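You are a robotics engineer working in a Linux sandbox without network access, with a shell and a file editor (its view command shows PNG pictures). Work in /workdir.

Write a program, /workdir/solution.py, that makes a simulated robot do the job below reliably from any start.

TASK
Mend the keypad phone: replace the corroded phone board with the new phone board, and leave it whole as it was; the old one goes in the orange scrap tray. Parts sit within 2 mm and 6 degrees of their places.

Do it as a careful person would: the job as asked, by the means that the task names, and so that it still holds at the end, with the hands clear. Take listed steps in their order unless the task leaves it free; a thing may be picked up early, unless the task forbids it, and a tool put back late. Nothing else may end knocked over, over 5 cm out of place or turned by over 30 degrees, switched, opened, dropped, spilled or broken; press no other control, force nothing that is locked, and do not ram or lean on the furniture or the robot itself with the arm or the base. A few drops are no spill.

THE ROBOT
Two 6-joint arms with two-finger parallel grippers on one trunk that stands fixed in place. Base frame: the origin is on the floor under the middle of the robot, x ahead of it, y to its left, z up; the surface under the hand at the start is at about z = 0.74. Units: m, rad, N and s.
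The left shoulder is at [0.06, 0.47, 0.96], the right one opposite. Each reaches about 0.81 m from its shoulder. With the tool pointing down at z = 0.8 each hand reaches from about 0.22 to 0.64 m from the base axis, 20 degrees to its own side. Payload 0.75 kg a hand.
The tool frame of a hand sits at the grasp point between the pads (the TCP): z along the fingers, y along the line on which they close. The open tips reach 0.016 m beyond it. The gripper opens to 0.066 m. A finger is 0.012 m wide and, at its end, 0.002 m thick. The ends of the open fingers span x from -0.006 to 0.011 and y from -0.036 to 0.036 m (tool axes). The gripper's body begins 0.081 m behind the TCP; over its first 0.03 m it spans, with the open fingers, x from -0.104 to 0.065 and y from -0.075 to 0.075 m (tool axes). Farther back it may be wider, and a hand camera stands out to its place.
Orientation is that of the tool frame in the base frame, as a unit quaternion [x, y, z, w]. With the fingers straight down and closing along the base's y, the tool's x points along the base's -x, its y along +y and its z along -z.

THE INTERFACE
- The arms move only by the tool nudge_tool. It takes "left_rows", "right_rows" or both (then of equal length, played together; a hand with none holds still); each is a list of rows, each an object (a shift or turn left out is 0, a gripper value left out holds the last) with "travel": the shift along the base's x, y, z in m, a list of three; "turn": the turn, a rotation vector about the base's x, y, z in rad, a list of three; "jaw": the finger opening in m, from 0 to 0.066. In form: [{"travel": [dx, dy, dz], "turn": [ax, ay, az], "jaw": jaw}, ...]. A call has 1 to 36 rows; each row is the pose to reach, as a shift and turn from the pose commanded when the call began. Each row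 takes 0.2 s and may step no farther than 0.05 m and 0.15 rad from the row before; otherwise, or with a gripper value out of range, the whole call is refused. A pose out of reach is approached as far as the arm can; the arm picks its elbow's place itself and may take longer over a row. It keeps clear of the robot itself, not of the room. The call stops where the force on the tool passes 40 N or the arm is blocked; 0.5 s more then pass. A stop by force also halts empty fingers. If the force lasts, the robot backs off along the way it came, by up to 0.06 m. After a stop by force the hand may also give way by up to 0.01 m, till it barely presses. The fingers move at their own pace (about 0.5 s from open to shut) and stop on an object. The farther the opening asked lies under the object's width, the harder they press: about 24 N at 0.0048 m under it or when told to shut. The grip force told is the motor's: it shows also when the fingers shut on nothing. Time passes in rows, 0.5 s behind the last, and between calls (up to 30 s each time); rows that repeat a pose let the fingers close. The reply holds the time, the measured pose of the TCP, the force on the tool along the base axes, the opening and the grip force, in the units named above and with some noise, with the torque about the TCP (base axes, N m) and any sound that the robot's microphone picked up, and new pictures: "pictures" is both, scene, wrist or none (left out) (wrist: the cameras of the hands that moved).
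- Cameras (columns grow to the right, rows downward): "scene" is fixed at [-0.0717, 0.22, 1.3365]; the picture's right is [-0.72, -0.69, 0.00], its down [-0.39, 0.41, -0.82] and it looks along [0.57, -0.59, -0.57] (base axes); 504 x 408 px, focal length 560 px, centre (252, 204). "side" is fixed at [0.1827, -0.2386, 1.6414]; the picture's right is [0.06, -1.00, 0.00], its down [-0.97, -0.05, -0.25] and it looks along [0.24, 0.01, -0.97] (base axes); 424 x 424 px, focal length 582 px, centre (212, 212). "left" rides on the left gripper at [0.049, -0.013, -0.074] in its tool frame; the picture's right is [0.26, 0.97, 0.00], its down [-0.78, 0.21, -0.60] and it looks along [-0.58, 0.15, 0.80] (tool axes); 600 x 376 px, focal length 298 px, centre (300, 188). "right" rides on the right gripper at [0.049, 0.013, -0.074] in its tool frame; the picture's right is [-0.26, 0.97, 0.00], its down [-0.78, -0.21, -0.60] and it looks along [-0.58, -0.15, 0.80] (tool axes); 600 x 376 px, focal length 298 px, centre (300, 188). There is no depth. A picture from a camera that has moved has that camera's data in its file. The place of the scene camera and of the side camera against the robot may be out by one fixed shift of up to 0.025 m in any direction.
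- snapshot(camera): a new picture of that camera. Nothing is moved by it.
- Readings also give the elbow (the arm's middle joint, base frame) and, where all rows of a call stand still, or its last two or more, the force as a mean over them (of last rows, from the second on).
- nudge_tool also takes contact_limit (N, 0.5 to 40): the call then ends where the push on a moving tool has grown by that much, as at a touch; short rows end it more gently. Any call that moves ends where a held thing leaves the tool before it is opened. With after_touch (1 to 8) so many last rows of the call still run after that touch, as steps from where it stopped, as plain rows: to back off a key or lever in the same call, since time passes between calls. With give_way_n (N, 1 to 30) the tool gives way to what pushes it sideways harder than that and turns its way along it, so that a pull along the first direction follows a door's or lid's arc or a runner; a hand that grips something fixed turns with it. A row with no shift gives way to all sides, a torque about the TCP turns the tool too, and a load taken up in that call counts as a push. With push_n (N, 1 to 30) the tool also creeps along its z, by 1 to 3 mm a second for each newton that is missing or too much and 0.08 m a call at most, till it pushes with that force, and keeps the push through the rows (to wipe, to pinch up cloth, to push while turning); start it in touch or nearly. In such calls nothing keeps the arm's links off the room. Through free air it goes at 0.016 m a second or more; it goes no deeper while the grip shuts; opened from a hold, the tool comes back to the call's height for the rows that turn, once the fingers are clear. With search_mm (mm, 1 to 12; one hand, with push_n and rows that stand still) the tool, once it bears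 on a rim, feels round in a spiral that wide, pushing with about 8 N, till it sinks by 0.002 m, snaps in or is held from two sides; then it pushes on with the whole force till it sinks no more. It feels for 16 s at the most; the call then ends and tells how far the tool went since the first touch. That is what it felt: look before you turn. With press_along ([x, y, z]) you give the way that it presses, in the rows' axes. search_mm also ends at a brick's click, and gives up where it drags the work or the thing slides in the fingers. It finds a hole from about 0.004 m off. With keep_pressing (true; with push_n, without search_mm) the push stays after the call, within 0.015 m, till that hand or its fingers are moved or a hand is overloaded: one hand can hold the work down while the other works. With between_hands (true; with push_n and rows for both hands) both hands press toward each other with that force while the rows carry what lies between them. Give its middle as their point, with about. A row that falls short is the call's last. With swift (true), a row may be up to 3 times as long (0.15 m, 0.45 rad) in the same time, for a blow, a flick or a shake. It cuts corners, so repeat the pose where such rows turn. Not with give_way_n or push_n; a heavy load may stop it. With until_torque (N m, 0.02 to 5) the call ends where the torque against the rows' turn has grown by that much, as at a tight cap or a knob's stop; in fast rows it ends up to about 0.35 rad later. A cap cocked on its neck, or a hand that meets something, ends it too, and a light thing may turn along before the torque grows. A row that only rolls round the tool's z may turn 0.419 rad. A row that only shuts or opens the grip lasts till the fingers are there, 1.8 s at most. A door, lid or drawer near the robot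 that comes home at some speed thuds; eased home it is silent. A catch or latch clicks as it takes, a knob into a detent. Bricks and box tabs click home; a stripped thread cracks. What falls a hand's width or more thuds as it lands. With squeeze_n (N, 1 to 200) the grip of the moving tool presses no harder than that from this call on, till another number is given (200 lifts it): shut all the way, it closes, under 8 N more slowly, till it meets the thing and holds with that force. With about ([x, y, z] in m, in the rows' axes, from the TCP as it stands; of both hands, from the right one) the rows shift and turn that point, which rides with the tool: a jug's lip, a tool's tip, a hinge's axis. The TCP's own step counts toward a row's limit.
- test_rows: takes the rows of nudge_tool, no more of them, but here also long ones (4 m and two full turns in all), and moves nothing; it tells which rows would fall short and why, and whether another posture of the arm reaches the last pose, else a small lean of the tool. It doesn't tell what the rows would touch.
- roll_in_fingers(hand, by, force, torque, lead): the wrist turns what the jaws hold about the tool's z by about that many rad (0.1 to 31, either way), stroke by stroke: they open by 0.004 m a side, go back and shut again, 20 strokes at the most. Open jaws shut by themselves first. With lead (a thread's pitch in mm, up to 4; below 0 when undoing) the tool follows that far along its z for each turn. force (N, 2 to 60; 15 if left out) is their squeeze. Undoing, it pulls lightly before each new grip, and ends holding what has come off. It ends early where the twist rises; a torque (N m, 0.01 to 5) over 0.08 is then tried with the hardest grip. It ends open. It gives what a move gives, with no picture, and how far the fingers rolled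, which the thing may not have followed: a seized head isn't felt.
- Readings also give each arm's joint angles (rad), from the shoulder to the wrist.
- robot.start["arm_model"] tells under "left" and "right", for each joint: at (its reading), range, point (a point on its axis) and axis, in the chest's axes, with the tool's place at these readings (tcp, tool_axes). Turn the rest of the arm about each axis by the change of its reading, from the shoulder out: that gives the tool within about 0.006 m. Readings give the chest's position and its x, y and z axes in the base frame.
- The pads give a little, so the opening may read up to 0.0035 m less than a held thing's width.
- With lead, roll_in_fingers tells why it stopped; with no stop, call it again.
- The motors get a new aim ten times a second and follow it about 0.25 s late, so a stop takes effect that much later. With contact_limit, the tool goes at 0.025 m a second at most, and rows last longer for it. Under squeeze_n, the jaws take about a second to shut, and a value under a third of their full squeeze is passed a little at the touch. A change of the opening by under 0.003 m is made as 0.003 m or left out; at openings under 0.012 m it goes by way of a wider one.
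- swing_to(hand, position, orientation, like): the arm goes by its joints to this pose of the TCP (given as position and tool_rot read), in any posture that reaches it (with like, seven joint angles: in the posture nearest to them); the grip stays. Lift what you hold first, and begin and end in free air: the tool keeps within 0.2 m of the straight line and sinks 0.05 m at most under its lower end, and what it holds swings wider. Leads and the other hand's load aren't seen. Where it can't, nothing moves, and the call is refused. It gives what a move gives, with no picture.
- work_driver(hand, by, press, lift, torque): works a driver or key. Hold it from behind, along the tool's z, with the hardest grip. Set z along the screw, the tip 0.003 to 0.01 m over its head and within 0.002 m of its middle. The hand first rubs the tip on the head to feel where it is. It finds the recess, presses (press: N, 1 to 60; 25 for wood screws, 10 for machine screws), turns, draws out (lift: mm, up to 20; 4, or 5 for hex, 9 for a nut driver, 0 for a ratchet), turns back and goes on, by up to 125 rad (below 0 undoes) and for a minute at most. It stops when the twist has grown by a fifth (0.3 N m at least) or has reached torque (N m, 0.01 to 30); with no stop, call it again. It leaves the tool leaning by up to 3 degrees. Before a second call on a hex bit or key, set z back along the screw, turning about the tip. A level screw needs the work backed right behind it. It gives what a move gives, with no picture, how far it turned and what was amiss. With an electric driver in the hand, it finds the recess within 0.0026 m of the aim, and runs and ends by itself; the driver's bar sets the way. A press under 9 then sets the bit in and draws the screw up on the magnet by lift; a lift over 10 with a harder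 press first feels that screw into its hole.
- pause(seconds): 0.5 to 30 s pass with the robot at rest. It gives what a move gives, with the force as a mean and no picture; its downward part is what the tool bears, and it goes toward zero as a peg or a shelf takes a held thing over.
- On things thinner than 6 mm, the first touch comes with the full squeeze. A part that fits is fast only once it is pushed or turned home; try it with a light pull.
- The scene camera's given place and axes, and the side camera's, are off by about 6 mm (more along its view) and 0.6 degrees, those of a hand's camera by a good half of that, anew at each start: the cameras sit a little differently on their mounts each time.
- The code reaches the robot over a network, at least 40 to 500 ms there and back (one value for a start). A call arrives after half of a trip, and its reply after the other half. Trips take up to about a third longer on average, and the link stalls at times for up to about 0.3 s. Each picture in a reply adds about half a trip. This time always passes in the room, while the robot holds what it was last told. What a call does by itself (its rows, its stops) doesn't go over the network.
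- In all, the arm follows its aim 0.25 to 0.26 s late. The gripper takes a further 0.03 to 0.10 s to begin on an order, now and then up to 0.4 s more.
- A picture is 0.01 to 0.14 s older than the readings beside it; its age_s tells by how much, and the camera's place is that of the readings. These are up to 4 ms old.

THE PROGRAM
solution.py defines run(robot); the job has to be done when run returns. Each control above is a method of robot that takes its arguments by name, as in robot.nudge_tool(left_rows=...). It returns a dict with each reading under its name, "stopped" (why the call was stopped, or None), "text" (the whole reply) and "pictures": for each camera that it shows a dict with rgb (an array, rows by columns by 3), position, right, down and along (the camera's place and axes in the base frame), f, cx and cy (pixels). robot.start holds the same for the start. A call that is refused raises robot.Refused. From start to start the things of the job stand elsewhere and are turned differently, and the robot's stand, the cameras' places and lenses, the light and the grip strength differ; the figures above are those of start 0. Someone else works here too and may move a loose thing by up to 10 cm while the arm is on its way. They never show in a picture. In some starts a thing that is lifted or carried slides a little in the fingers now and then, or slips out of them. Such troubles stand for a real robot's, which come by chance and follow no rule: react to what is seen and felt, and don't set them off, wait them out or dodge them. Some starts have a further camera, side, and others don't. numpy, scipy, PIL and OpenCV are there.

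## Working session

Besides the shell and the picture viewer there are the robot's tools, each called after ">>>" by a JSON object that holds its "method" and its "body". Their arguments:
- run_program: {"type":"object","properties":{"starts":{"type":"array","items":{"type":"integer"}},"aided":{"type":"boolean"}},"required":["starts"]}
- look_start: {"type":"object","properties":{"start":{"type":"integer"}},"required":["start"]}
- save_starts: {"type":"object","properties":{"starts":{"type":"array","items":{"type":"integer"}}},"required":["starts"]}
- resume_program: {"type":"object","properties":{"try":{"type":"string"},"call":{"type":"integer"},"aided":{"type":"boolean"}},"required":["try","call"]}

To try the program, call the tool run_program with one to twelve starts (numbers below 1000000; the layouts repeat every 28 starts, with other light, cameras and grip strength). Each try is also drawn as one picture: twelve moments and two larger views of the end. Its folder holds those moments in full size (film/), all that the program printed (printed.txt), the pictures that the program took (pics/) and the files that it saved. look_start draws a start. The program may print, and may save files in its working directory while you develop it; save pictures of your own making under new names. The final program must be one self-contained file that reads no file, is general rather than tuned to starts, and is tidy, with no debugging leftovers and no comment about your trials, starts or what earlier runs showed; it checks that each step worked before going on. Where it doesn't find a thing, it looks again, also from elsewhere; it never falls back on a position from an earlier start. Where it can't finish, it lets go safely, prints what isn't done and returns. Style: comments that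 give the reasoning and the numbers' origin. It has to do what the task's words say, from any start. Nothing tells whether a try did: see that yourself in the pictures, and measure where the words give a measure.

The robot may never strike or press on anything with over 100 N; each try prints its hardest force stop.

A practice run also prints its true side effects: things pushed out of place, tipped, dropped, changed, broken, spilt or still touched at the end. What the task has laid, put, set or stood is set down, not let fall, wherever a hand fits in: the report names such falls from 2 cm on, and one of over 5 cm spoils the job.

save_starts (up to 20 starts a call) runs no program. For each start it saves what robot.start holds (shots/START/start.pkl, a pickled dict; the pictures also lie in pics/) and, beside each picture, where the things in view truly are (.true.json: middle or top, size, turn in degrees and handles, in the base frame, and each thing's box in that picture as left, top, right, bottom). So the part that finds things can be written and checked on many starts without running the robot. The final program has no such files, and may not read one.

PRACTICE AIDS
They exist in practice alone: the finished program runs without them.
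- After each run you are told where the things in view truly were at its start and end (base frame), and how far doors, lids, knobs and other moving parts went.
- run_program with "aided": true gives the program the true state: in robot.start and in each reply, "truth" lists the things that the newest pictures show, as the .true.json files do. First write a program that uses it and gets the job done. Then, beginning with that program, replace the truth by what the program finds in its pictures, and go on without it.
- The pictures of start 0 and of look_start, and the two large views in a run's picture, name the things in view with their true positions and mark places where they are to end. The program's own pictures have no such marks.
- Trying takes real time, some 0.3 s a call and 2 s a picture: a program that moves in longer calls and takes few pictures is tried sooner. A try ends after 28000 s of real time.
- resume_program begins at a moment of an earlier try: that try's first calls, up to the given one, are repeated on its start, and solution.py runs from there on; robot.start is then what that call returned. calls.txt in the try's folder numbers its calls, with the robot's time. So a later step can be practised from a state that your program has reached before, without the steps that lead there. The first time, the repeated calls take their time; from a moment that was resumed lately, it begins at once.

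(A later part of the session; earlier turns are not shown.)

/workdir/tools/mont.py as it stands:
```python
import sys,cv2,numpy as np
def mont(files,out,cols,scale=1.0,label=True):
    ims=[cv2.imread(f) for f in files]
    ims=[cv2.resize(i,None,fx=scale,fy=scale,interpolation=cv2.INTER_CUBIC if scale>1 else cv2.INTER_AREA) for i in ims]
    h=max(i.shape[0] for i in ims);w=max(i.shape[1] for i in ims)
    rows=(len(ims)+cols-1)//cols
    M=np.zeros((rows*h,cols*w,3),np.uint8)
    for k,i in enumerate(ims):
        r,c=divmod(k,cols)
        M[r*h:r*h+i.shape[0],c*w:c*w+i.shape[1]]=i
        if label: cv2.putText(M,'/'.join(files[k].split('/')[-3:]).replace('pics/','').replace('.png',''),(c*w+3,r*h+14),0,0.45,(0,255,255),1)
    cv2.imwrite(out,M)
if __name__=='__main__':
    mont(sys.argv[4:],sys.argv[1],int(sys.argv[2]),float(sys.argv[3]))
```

View /workdir/view/a.png

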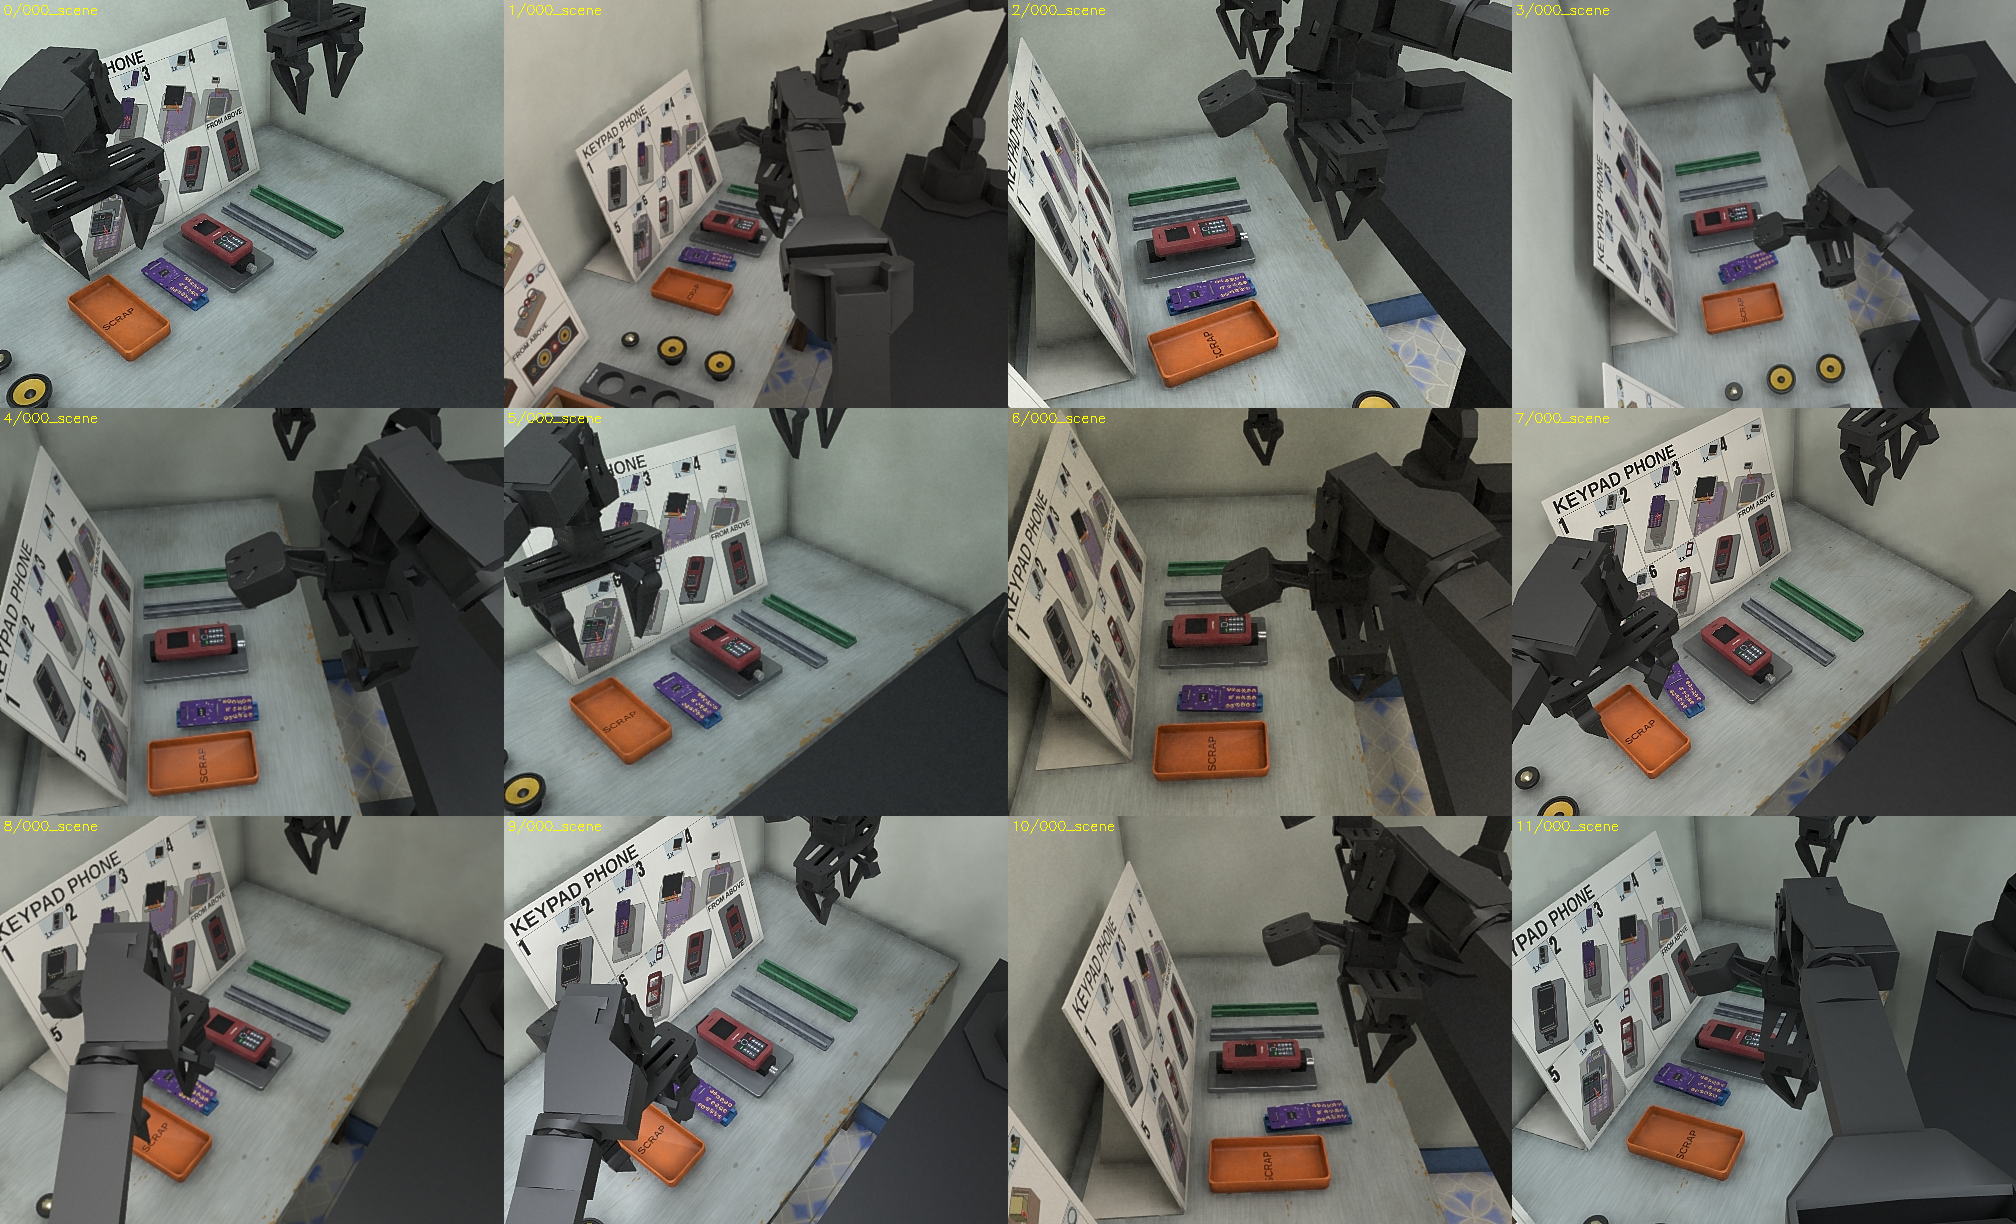

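```bash
cd /workdir; cat > solution.py <<'E'
import numpy as np, pickle
from scipy.spatial.transform import Rotation as Rot
DOWN=Rot.from_quat([0,1,0,0])
def run(robot):
    st={'r':robot.start}
    log=[]
    def go(p,R,pics='none',jaw=None,side='right'):
        r=st['r']
        p0=np.array(r[side+'_position']);R0=Rot.from_quat(r[side+'_tool_rot'])
        d=np.array(p)-p0; w=(R*R0.inv()).as_rotvec()
        n=int(max(np.linalg.norm(d)/0.03,np.linalg.norm(w)/0.1))+1
        rows=[{'travel':list(d*k/n),'turn':list(w*k/n)} for k in range(1,n+1)]
        if jaw is not None:
            for x in rows:x['jaw']=jaw
        rows+= [rows[-1]]*2
        st['r']=robot.nudge_tool(**{side+'_rows':rows},pictures=pics)
        print(p,st['r']['text'])
        log.append(st['r'])
    go([0.25,0.2,1.0],DOWN,side='left')
    for y in (-0.17,-0.27,-0.37):
        R=Rot.from_euler('y',-40,degrees=True)*Rot.from_euler('z',15,degrees=True)*DOWN
        go([0.50,y,0.99],R,'wrist')
        go([0.50,y,0.91],R,'wrist')
    go([0.40,-0.245,0.90],DOWN,'both')
    go([0.40,-0.245,0.84],DOWN,'wrist')
    go([0.445,-0.245,0.82],DOWN,'both')
    go([0.445,-0.15,0.82],DOWN,'wrist')
    go([0.445,-0.15,0.79],DOWN,'wrist')
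    go([0.445,-0.35,0.83],DOWN,'wrist')
    pickle.dump(log,open('log.pkl','wb'))
E
```

```text
(no output)
```

>>> {"method": "run_program", "body": {"starts": [0], "aided": true}}

```text
start 0: the program ran to its end; ended at 27 s after 13 calls; force stops 0; side effects: kp holder was pushed out of place; picture: runs/003_start0/film.png
truly, at the start (base frame, m): new phone board middle [0.441, -0.15, 0.755], turned -89.0 degrees; small phone screen middle [0.467, -0.245, 0.782], turned -90.0 degrees; black keypad middle [0.418, -0.245, 0.783], turned -90.0 degrees; red front cover middle [0.445, -0.245, 0.78], turned -90.0 degrees; scrap top [0.445, -0.05, 0.744], turned -90.0 degrees; woofer middle [0.315, 0.105, 0.756], turned -90.0 degrees; woofer middle [0.405, 0.105, 0.756], turned -90.0 degrees; orange scrap tray middle [0.445, -0.05, 0.751], turned -90.0 degrees; tweeter middle [0.49, 0.105, 0.752], turned -90.0 degrees; blue board rest middle [0.44, -0.15, 0.746], turned -89.0 degrees; grey front panel middle [0.405, 0.197, 0.748], turned -90.0 degrees; grey parts rest middle [0.43, -0.35, 0.746], turned -90.0 degrees; phone holder middle [0.445, -0.245, 0.762], turned -90.0 degrees; green parts rest middle [0.43, -0.425, 0.746], turned -90.0 degrees; phone leaflet middle [0.625, -0.274, 0.887], turned -88.0 degrees; brown speaker cabinet middle [0.405, 0.3, 0.771], turned -90.0 degrees
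truly, at the end (base frame, m): new phone board middle [0.441, -0.15, 0.755], turned -89.0 degrees; small phone screen middle [0.466, -0.303, 0.782], turned -85.0 degrees; black keypad middle [0.417, -0.307, 0.783], turned -84.0 degrees; red front cover middle [0.444, -0.304, 0.78], turned -85.0 degrees; scrap top [0.445, -0.05, 0.744], turned -90.0 degrees; grey parts rest middle [0.432, -0.369, 0.746], turned -85.0 degrees; phone holder middle [0.444, -0.304, 0.762], turned -85.0 degrees; green parts rest middle [0.43, -0.425, 0.746], turned -90.0 degrees; phone leaflet middle [0.625, -0.274, 0.887], turned -88.0 degrees; blue board rest middle [0.44, -0.15, 0.746], turned -89.0 degrees; woofer middle [0.315, 0.105, 0.756], turned -90.0 degrees; grey front panel middle [0.405, 0.197, 0.748], turned -90.0 degrees; woofer middle [0.405, 0.105, 0.756], turned -90.0 degrees; brown speaker cabinet middle [0.405, 0.3, 0.771], turned -90.0 degrees; orange scrap tray middle [0.445, -0.05, 0.751], turned -90.0 degrees; tweeter middle [0.49, 0.105, 0.752], turned -90.0 degrees
ft_ft_force: [0.8, -0.1, 0.2]
left_mean force: [0.61, -0.99, 0.16]
left_ft_torque: [0.03, 0.04, 0.02]
left_width: 0.066
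left_grasp_force: 0.0
left_joint angles: [0.953, -0.079, 0.0, 1.847, 0.005, 1.372, 0.951]
left_elbow: [0.081, 0.441, 1.264]
right_position: [0.4447, -0.1515, 0.819]
right_tool_rot: [-0.003, 1.0, -0.003, -0.003]
right_ft_force: [-2.5, -2.2, 0.7]
right_mean force: [-2.22, -1.92, 0.56]
right_ft_torque: [0.04, -0.05, 0.02]
right_width: 0.066
right_grasp_force: 0.1
right_joint angles: [0.691, 0.679, 0.0, 1.368, 0.0, 1.103, 0.686]
right_elbow: [0.241, -0.32, 1.1561]
right joints allow a turn about the tool's z of: [2.269, -3.665]
chest position: [-0.0001, 0.0001, 0.9599]
chest axes: [[1.0, 0.0, 0.0], [0.0, 1.0, 0.0], [0.0, 0.0, 1.0]]
[0.445, -0.15, 0.79] clock: 24.6
left_position: [0.2507, 0.2003, 1.0052]
left_tool_rot: [0.0, 1.0, -0.002, -0.001]
left_ft_force: [0.7, -0.6, 0.4]
left_mean force: [0.75, -0.84, -0.22]
left_ft_torque: [-0.02, 0.0, 0.0]
left_width: 0.066
left_grasp_force: 0.1
left_joint angles: [0.953, -0.079, 0.0, 1.847, 0.005, 1.372, 0.951]
left_elbow: [0.081, 0.441, 1.264]
right_position: [0.4489, -0.1479, 0.7936]
right_tool_rot: [0.001, 1.0, 0.002, 0.003]
right_ft_force: [0.5, -0.4, 1.1]
right_mean force: [0.12, 0.34, 0.84]
right_ft_torque: [-0.08, 0.08, 0.01]
right_width: 0.066
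right_grasp_force: 0.1
right_joint angles: [0.693, 0.728, 0.0, 1.368, 0.0, 1.038, 0.693]
right_elbow: [0.248, -0.3139, 1.1442]
right joints allow a turn about the tool's z of: [2.269, -3.665]
chest position: [-0.0001, 0.0001, 0.9599]
chest axes: [[1.0, 0.0, 0.0], [0.0, 1.0, 0.0], [0.0, 0.0, 1.0]]
[0.445, -0.35, 0.83] clock: 27.2
left_position: [0.2507, 0.2003, 1.0053]
left_tool_rot: [0.0, 1.0, -0.003, -0.001]
left_ft_force: [0.5, -0.8, -0.5]
left_mean force: [0.75, -0.91, -0.13]
left_ft_torque: [0.02, 0.0, -0.01]
left_width: 0.066
left_grasp_force: 0.1
left_joint angles: [0.953, -0.08, 0.0, 1.848, 0.005, 1.372, 0.951]
left_elbow: [0.081, 0.441, 1.264]
right_position: [0.4429, -0.3496, 0.8217]
right_tool_rot: [0.002, 1.0, 0.003, -0.009]
right_ft_force: [3.1, 0.5, -1.8]
right_mean force: [2.76, 0.68, -1.08]
right_ft_torque: [-0.05, 0.0, 0.03]
right_width: 0.066
right_grasp_force: 0.0
right_joint angles: [0.298, 0.407, 0.0, 1.854, 0.014, 0.901, 0.291]
right_elbow: [0.226, -0.4191, 1.2119]
right joints allow a turn about the tool's z of: [2.618, -3.316]
chest position: [-0.0001, 0.0001, 0.9599]
chest axes: [[1.0, 0.0, 0.0], [0.0, 1.0, 0.0], [0.0, 0.0, 1.0]]
```

```bash
cd /workdir; ls -R runs | head -80; cat runs/003_start0/calls.txt | cut -c1-200; head -30 runs/003_start0/printed.txt
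```

```text
runs:
003_start0

runs/003_start0:
calls.txt
film
film.png
log.pkl
pics
printed.txt
solution.py

runs/003_start0/film:
00_0s.png
01_5s.png
02_5s.png
03_11s.png
04_11s.png
05_18s.png
06_18s.png
07_21s.png
08_21s.png
09_27s.png
10_27s.png
11_27s.png

runs/003_start0/pics:
000_left.json
000_left.png
000_right.json
000_right.png
000_scene.json
000_scene.png
000_side.json
000_side.png
002_right.json
002_right.png
004_right.json
004_right.png
005_right.json
005_right.png
006_right.json
006_right.png
008_right.json
008_right.png
009_right.json
009_right.png
010_right.json
010_right.png
010_scene.json
010_scene.png
011_right.json
011_right.png
012_right.json
012_right.png
012_scene.json
012_scene.png
013_right.json
013_right.png
014_right.json
014_right.png
015_right.json
015_right.png
1 2.6 s nudge_tool
2 5.3 s nudge_tool
3 7.1 s nudge_tool
4 9.3 s nudge_tool
5 11.1 s nudge_tool
6 13.3 s nudge_tool
7 15.1 s nudge_tool
8 17.9 s nudge_tool
9 19.6 s nudge_tool
10 21.1 s nudge_tool
11 23.2 s nudge_tool
12 24.6 s nudge_tool
13 27.2 s nudge_tool
[0.25, 0.2, 1.0] clock: 2.6
left_position: [0.2509, 0.1992, 1.0046]
left_tool_rot: [0.001, 1.0, -0.001, -0.002]
left_ft_force: [1.6, -1.9, 0.5]
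left_mean force: [1.05, -2.24, 0.74]
left_ft_torque: [0.08, 0.02, 0.0]
left_width: 0.066
left_grasp_force: 0.1
left_joint angles: [0.955, -0.073, 0.0, 1.843, 0.003, 1.374, 0.951]
left_elbow: [0.0819, 0.439, 1.264]
right_position: [0.3311, -0.3323, 1.031]
right_tool_rot: [-0.002, 1.0, -0.002, -0.006]
right_ft_force: [0.7, 1.6, 0.1]
right_mean force: [0.22, 0.34, -0.08]
right_ft_torque: [0.0, 0.01, 0.02]
right_width: 0.066
right_grasp_force: 0.1
right_joint angles: [0.468, -0.168, 0.0, 1.855, 0.002, 1.468, 0.464]
right_elbow: [0.0681, -0.4658, 1.2659]
left joints allow a turn about the tool's z of: [4.014, -2.094]
chest position: [-0.0001, 0.0001, 0.9599]
chest axes: [[1.0, 0.0, 0.0], [0.0, 1.0, 0.0], [0.0, 0.0, 1.0]]
[0.5, -0.17, 0.99] clock: 5.3
left_position: [0.2508, 0.1995, 1.0046]
left_tool_rot: [0.001, 1.0, -0.001, -0.002]
left_ft_force: [1.1, -2.8, 1.1]
left_mean force: [1.52, -1.76, 0.36]
left_ft_torque: [0.01, 0.04, -0.01]
left_width: 0.066
left_grasp_force: 0.0
```

```bash
cd /workdir; P=runs/003_start0/pics; python3 tools/mont.py view/a.png 3 1 $P/002_right.png $P/004_right.png $P/005_right.png $P/006_right.png $P/008_right.png $P/009_right.png; python3 -c "
import cv2
i=cv2.imread('view/a.png'); cv2.imwrite('view/a.png',cv2.rotate(i,cv2.ROTATE_180))"; python3 tools/mont.py view/b.png 3 1 $P/010_right.png $P/011_right.png $P/012_right.png $P/013_right.png $P/014_right.png $P/012_scene.png
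```

```text
(no output)
```

View /workdir/view/a.png

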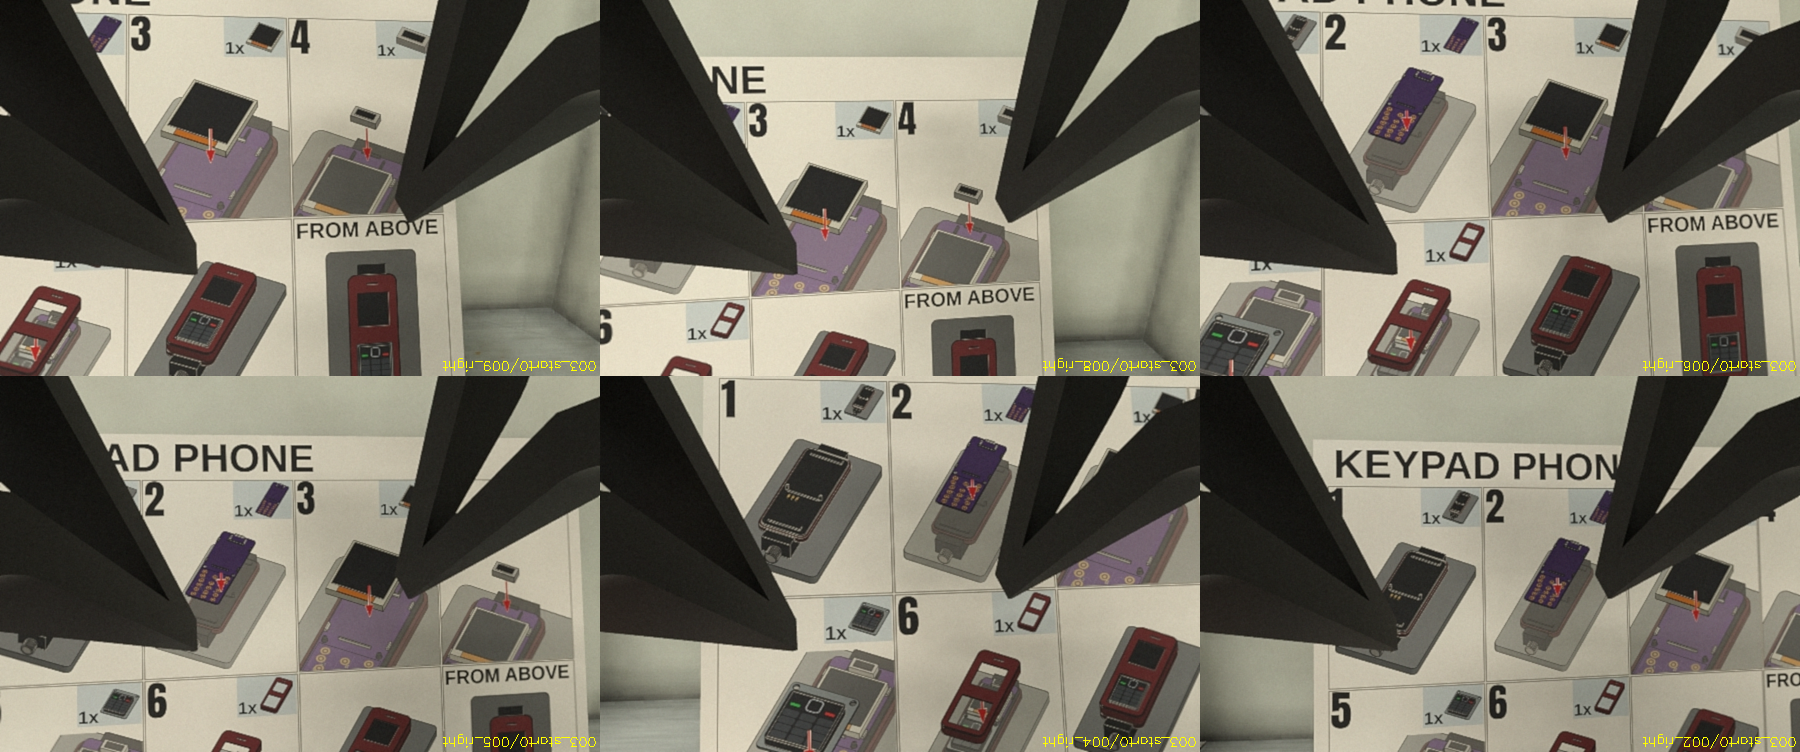

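View /workdir/view/b.png

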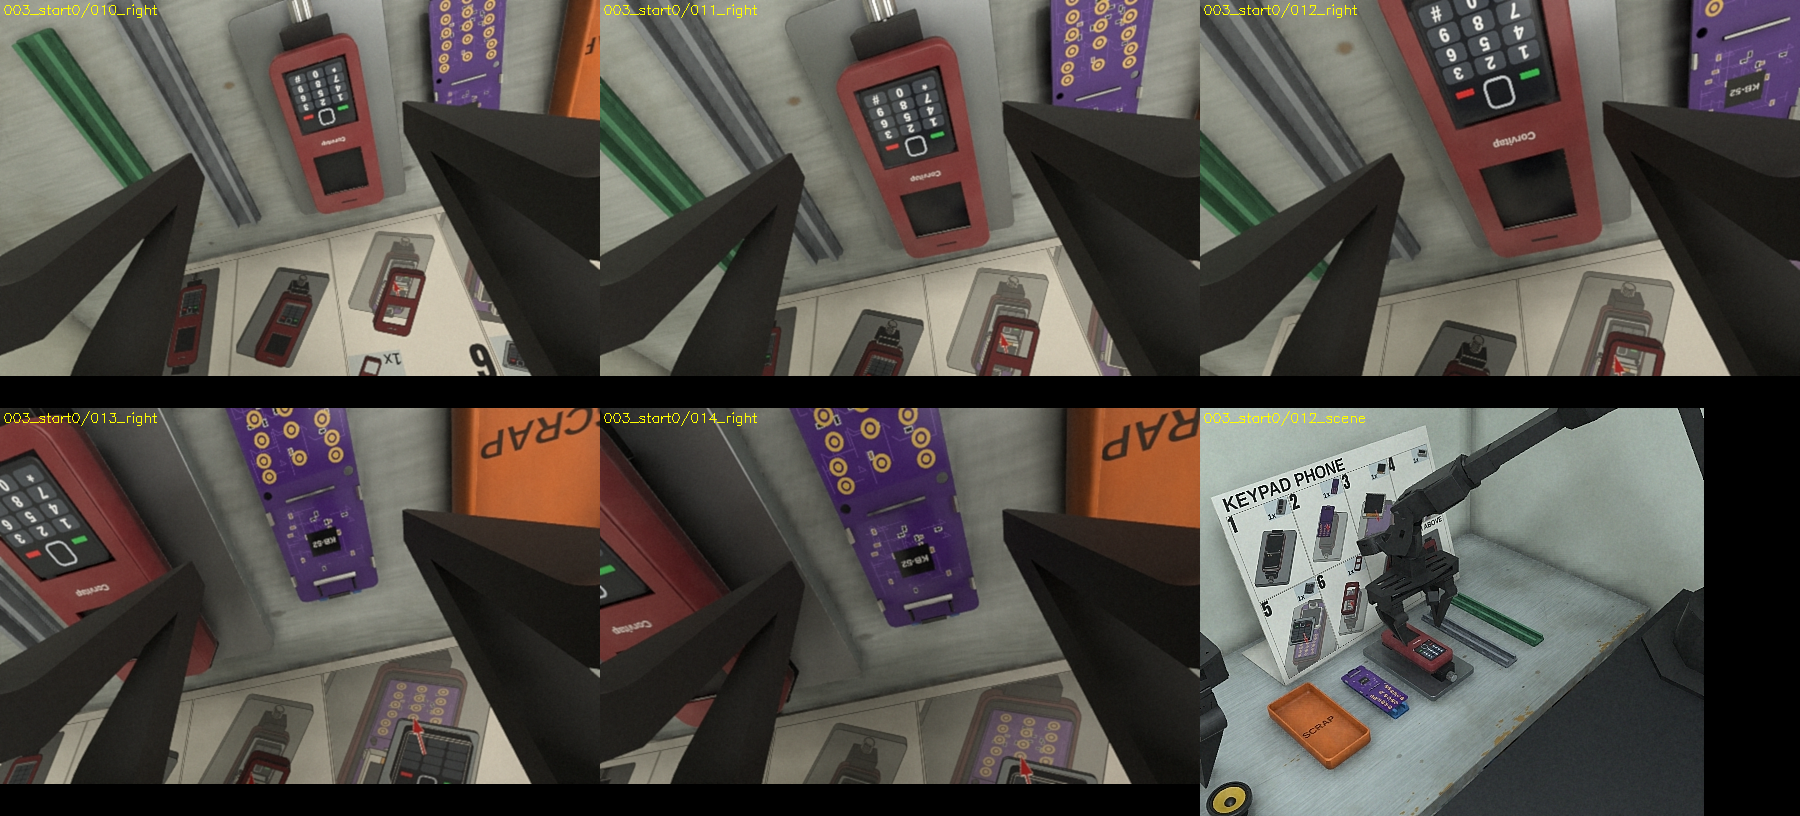

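```bash
cd /workdir; cat > tools/common.py <<'E'
import numpy as np,cv2,pickle,json
from scipy.spatial.transform import Rotation as Rot
def camR(p): return np.array([p['right'],p['down'],p['along']],float)
def proj(p,X):
    c=(np.asarray(X,float)-p['position'])@camR(p).T
    return np.stack([p['cx']+p['f']*c[...,0]/c[...,2],p['cy']+p['f']*c[...,1]/c[...,2]],-1)
def ortho(p,z,x0,x1,y0,y1,res=0.0002):
    xs=np.arange(x1,x0,-res);ys=np.arange(y1,y0,-res)
    X=np.stack(list(np.meshgrid(xs,ys,indexing='ij'))+[np.full((len(xs),len(ys)),z)],-1)
    uv=proj(p,X).astype(np.float32)
    return cv2.remap(p['rgb'],uv[...,0]-.5,uv[...,1]-.5,cv2.INTER_CUBIC)
def save(n,im): cv2.imwrite(n,im[...,::-1] if im.ndim==3 else im)
E
python3 - <<'E'
import sys;sys.path.insert(0,'tools')
from common import *
L=pickle.load(open('runs/003_start0/log.pkl','rb'))
print([k for k in L[7]])
print(L[8]['truth'])
ims=[]
for i in (7,8,9):
    p=L[i]['pictures']['right']
    im=ortho(p,0.787,0.445-.09,0.445+.09,-.245-.05,-.245+.05)
    cv2.rectangle(im,(250-130,450-297),(250+130,450+297),(0,255,0),1)
    ims.append(im[:900,:500])
p=L[10]['pictures']['right']
im=ortho(p,0.754,0.441-.09,0.441+.09,-.15-.05,-.15+.05);cv2.rectangle(im,(250-107,450-275),(250+107,450+275),(0,255,0),1);ims.append(im[:900,:500])
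save('view/a.png',np.hstack(ims))
E
```

```text
['stopped', 'text', 'clock', 'left_position', 'left_tool_rot', 'left_ft_force', 'left_mean force', 'left_ft_torque', 'left_width', 'left_grasp_force', 'left_joint angles', 'left_elbow', 'right_position', 'right_tool_rot', 'right_ft_force', 'right_mean force', 'right_ft_torque', 'right_width', 'right_grasp_force', 'right_joint angles', 'right_elbow', "right joints allow a turn about the tool's z of", 'chest position', 'chest axes', 'truth', 'pictures']
[{'name': 'new phone board', 'centre': [0.441, -0.15, 0.755], 'size': [0.043, 0.11, 0.005], 'yaw': -89.0, 'tilt': 0, 'foot_top_z': [0.752, 0.757]}, {'name': 'small phone screen', 'centre': [0.467, -0.245, 0.782], 'size': [0.038, 0.042, 0.005], 'yaw': -90.0, 'tilt': 0, 'foot_top_z': [0.779, 0.784]}, {'name': 'black keypad', 'centre': [0.418, -0.245, 0.783], 'size': [0.043, 0.052, 0.007], 'yaw': -90.0, 'tilt': 0, 'foot_top_z': [0.779, 0.787]}, {'name': 'red front cover', 'centre': [0.445, -0.245, 0.78], 'size': [0.052, 0.119, 0.012], 'yaw': -90.0, 'tilt': 0, 'foot_top_z': [0.774, 0.787]}, {'name': 'scrap', 'top': [0.445, -0.05, 0.744], 'size': [0.069, 0.144], 'yaw': -90.0}, {'name': 'phone holder', 'centre': [0.445, -0.245, 0.762], 'size': [0.096, 0.168, 0.043], 'yaw': -90.0, 'tilt': 0, 'foot_top_z': [0.74, 0.783]}, {'name': 'blue board rest', 'centre': [0.44, -0.15, 0.746], 'size': [0.03, 0.124, 0.012], 'yaw': -89.0, 'tilt': 0, 'foot_top_z': [0.74, 0.752]}, {'name': 'grey parts rest', 'centre': [0.43, -0.35, 0.746], 'size': [0.03, 0.2, 0.012], 'yaw': -90.0, 'tilt': 0, 'foot_top_z': [0.74, 0.752]}, {'name': 'green parts rest', 'centre': [0.43, -0.425, 0.746], 'size': [0.03, 0.2, 0.012], 'yaw': -90.0, 'tilt': 0, 'foot_top_z': [0.74, 0.752]}, {'name': 'phone leaflet', 'centre': [0.625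, -0.274, 0.887], 'size': [0.42, 0.126, 0.293], 'yaw': -88.0, 'tilt': 0, 'foot_top_z': [0.74, 1.033]}, {'name': 'orange scrap tray', 'centre': [0.445, -0.05, 0.751], 'size': [0.075, 0.15, 0.022], 'yaw': -90.0, 'tilt': 0, 'foot_top_z': [0.74, 0.762]}, {'name': 'woofer', 'centre': [0.315, 0.105, 0.756], 'size': [0.052, 0.052, 0.031], 'yaw': -90.0, 'tilt': 0, 'foot_top_z': [0.74, 0.771]}, {'name': 'grey front panel', 'centre': [0.405, 0.197, 0.748], 'size': [0.059, 0.215, 0.016], 'yaw': -90.0, 'tilt': 0, 'foot_top_z': [0.74, 0.756]}, {'name': 'woofer', 'centre': [0.405, 0.105, 0.756], 'size': [0.052, 0.052, 0.031], 'yaw': -90.0, 'tilt': 0, 'foot_top_z': [0.74, 0.771]}, {'name': 'brown speaker cabinet', 'centre': [0.405, 0.3, 0.771], 'size': [0.076, 0.232, 0.062], 'yaw': -90.0, 'tilt': 0, 'foot_top_z': [0.74, 0.802]}, {'name': 'tweeter', 'centre': [0.49, 0.105, 0.752], 'size': [0.032, 0.032, 0.023], 'yaw': -90.0, 'tilt': 0, 'foot_top_z': [0.74, 0.763]}]
```

View /workdir/view/a.png

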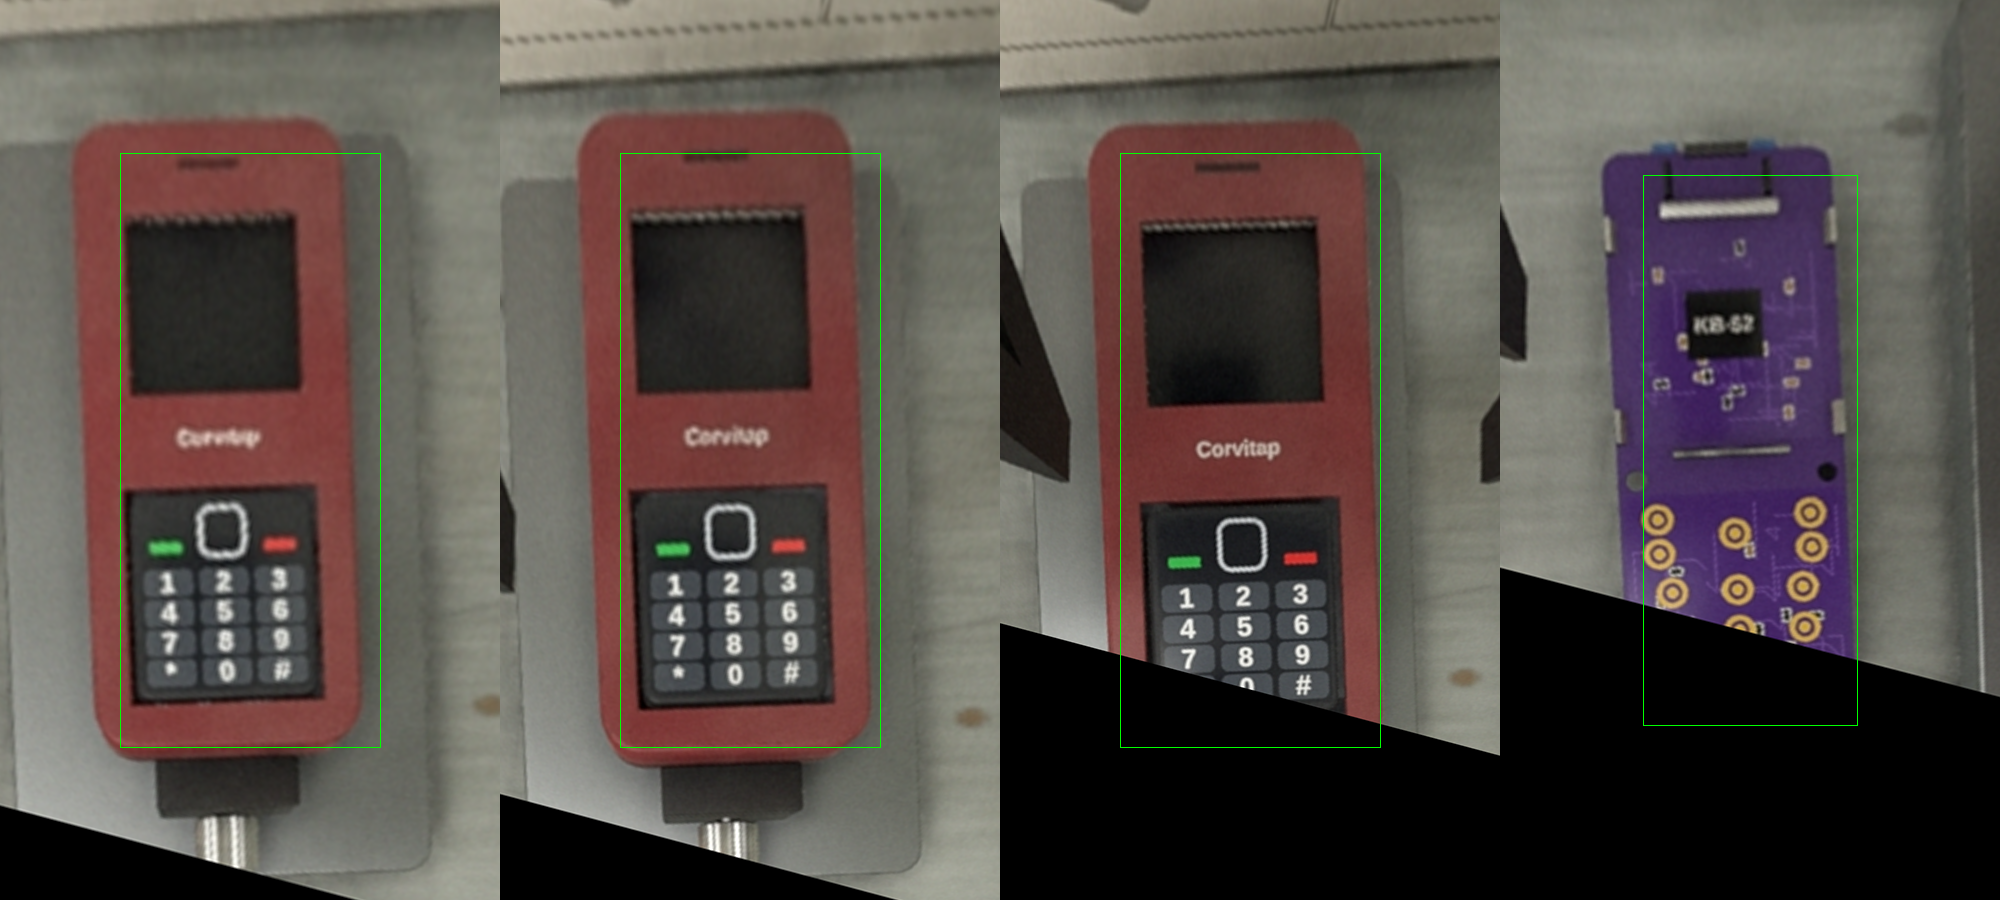

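```bash
cd /workdir
cat > solution.py <<'E'
import numpy as np, pickle
from scipy.spatial.transform import Rotation as Rot
DOWN=Rot.from_quat([0,1,0,0])
def run(robot):
    st={'r':robot.start}
    log=[]
    cmd={s:[np.array(robot.start[s+'_position']),Rot.from_quat(robot.start[s+'_tool_rot'])] for s in ('left','right')}
    def go(p,R,pics='none',jaw=None,side='right',tag=''):
        p0,R0=cmd[side]
        d=np.array(p)-p0; w=(R*R0.inv()).as_rotvec()
        n=int(max(np.linalg.norm(d)/0.03,np.linalg.norm(w)/0.1))+1
        rows=[{'travel':list(d*k/n),'turn':list(w*k/n)} for k in range(1,n+1)]
        if jaw is not None:
            for x in rows:x['jaw']=jaw
        rows+= [rows[-1]]*2
        r=st['r']=robot.nudge_tool(**{side+'_rows':rows},pictures=pics)
        cmd[side]=[np.array(p),R]
        r['cmd']=(np.array(p),R.as_quat());r['tag']=tag
        log.append(r)
    go([0.25,0.2,1.0],DOWN,side='left')
    E=lambda a,b,c:Rot.from_euler('xyz',[a,b,c],degrees=True)*DOWN
    go([0.38,-0.245,0.90],DOWN,'wrist',tag='view')
    for p,R in [([0.40,-0.245,0.83],E(0,0,0)),([0.42,-0.245,0.84],E(0,20,0)),([0.45,-0.245,0.83],E(0,30,0)),
                ([0.42,-0.22,0.85],E(0,0,-60)),([0.44,-0.20,0.83],E(0,0,-80)),([0.42,-0.27,0.85],E(0,0,60)),([0.44,-0.29,0.83],E(0,0,100)),
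                ([0.38,-0.35,0.83],E(0,0,0)),([0.36,-0.39,0.81],E(0,0,0)),([0.30,-0.39,0.80],E(0,-15,0)),([0.42,-0.39,0.83],E(0,20,0)),([0.42,-0.37,0.83],E(0,0,-60)),
                ([0.40,-0.30,0.88],E(0,0,0)),([0.40,-0.15,0.86],E(0,0,0)),([0.40,-0.15,0.82],E(0,0,0)),([0.43,-0.15,0.82],E(0,20,0)),([0.44,-0.11,0.82],E(0,0,-70)),([0.40,-0.06,0.84],E(0,0,0))]:
        go(p,R,'wrist',tag='view')
    go([0.40,-0.15,0.88],DOWN)
    c=np.array([0.41,-0.245,0.835])
    go(c,DOWN,'wrist',tag='step')
    for ax in range(3):
        for k in [1,2,3,4,5,6,5,4,3,2,1,0,-1,-2,0]:
            p=c.copy();p[ax]+=k*0.001
            go(p,DOWN,'wrist',tag='step')
    for j in (0.05,0.04,0.03,0.02,0.01,0):
        go(c,DOWN,'wrist',jaw=j,tag='jaw')
    pickle.dump(log,open('log.pkl','wb'))
E
```

```text
(no output)
```

>>> {"method": "run_program", "body": {"starts": [0]}}

```text
start 0: the program ran to its end; ended at 132 s after 73 calls; force stops 0; side effects: none; picture: runs/004_start0/film.png
truly, at the start (base frame, m): new phone board middle [0.441, -0.15, 0.755], turned -89.0 degrees; small phone screen middle [0.467, -0.245, 0.782], turned -90.0 degrees; black keypad middle [0.418, -0.245, 0.783], turned -90.0 degrees; red front cover middle [0.445, -0.245, 0.78], turned -90.0 degrees; scrap top [0.445, -0.05, 0.744], turned -90.0 degrees; woofer middle [0.315, 0.105, 0.756], turned -90.0 degrees; woofer middle [0.405, 0.105, 0.756], turned -90.0 degrees; orange scrap tray middle [0.445, -0.05, 0.751], turned -90.0 degrees; tweeter middle [0.49, 0.105, 0.752], turned -90.0 degrees; blue board rest middle [0.44, -0.15, 0.746], turned -89.0 degrees; grey front panel middle [0.405, 0.197, 0.748], turned -90.0 degrees; grey parts rest middle [0.43, -0.35,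 0.746], turned -90.0 degrees; phone holder middle [0.445, -0.245, 0.762], turned -90.0 degrees; green parts rest middle [0.43, -0.425, 0.746], turned -90.0 degrees; phone leaflet middle [0.625, -0.274, 0.887], turned -88.0 degrees; brown speaker cabinet middle [0.405, 0.3, 0.771], turned -90.0 degrees
truly, at the end (base frame, m): new phone board middle [0.441, -0.15, 0.755], turned -89.0 degrees; small phone screen middle [0.467, -0.245, 0.782], turned -90.0 degrees; black keypad middle [0.418, -0.245, 0.783], turned -90.0 degrees; red front cover middle [0.445, -0.245, 0.78], turned -90.0 degrees; scrap top [0.445, -0.05, 0.744], turned -90.0 degrees; phone holder middle [0.445, -0.245, 0.762], turned -90.0 degrees; grey parts rest middle [0.43, -0.35, 0.746], turned -90.0 degrees; blue board rest middle [0.44, -0.15, 0.746], turned -89.0 degrees; green parts rest middle [0.43, -0.425, 0.746], turned -90.0 degrees; phone leaflet middle [0.634, -0.273, 0.887], turned -89.0 degrees; orange scrap tray middle [0.445, -0.05, 0.751], turned -90.0 degrees; woofer middle [0.315, 0.105, 0.756], turned -90.0 degrees; grey front panel middle [0.405, 0.197, 0.748], turned -90.0 degrees; woofer middle [0.405, 0.105, 0.756], turned -90.0 degrees; brown speaker cabinet middle [0.405, 0.3, 0.771], turned -90.0 degrees; tweeter middle [0.49, 0.105, 0.752], turned -90.0 degrees
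```

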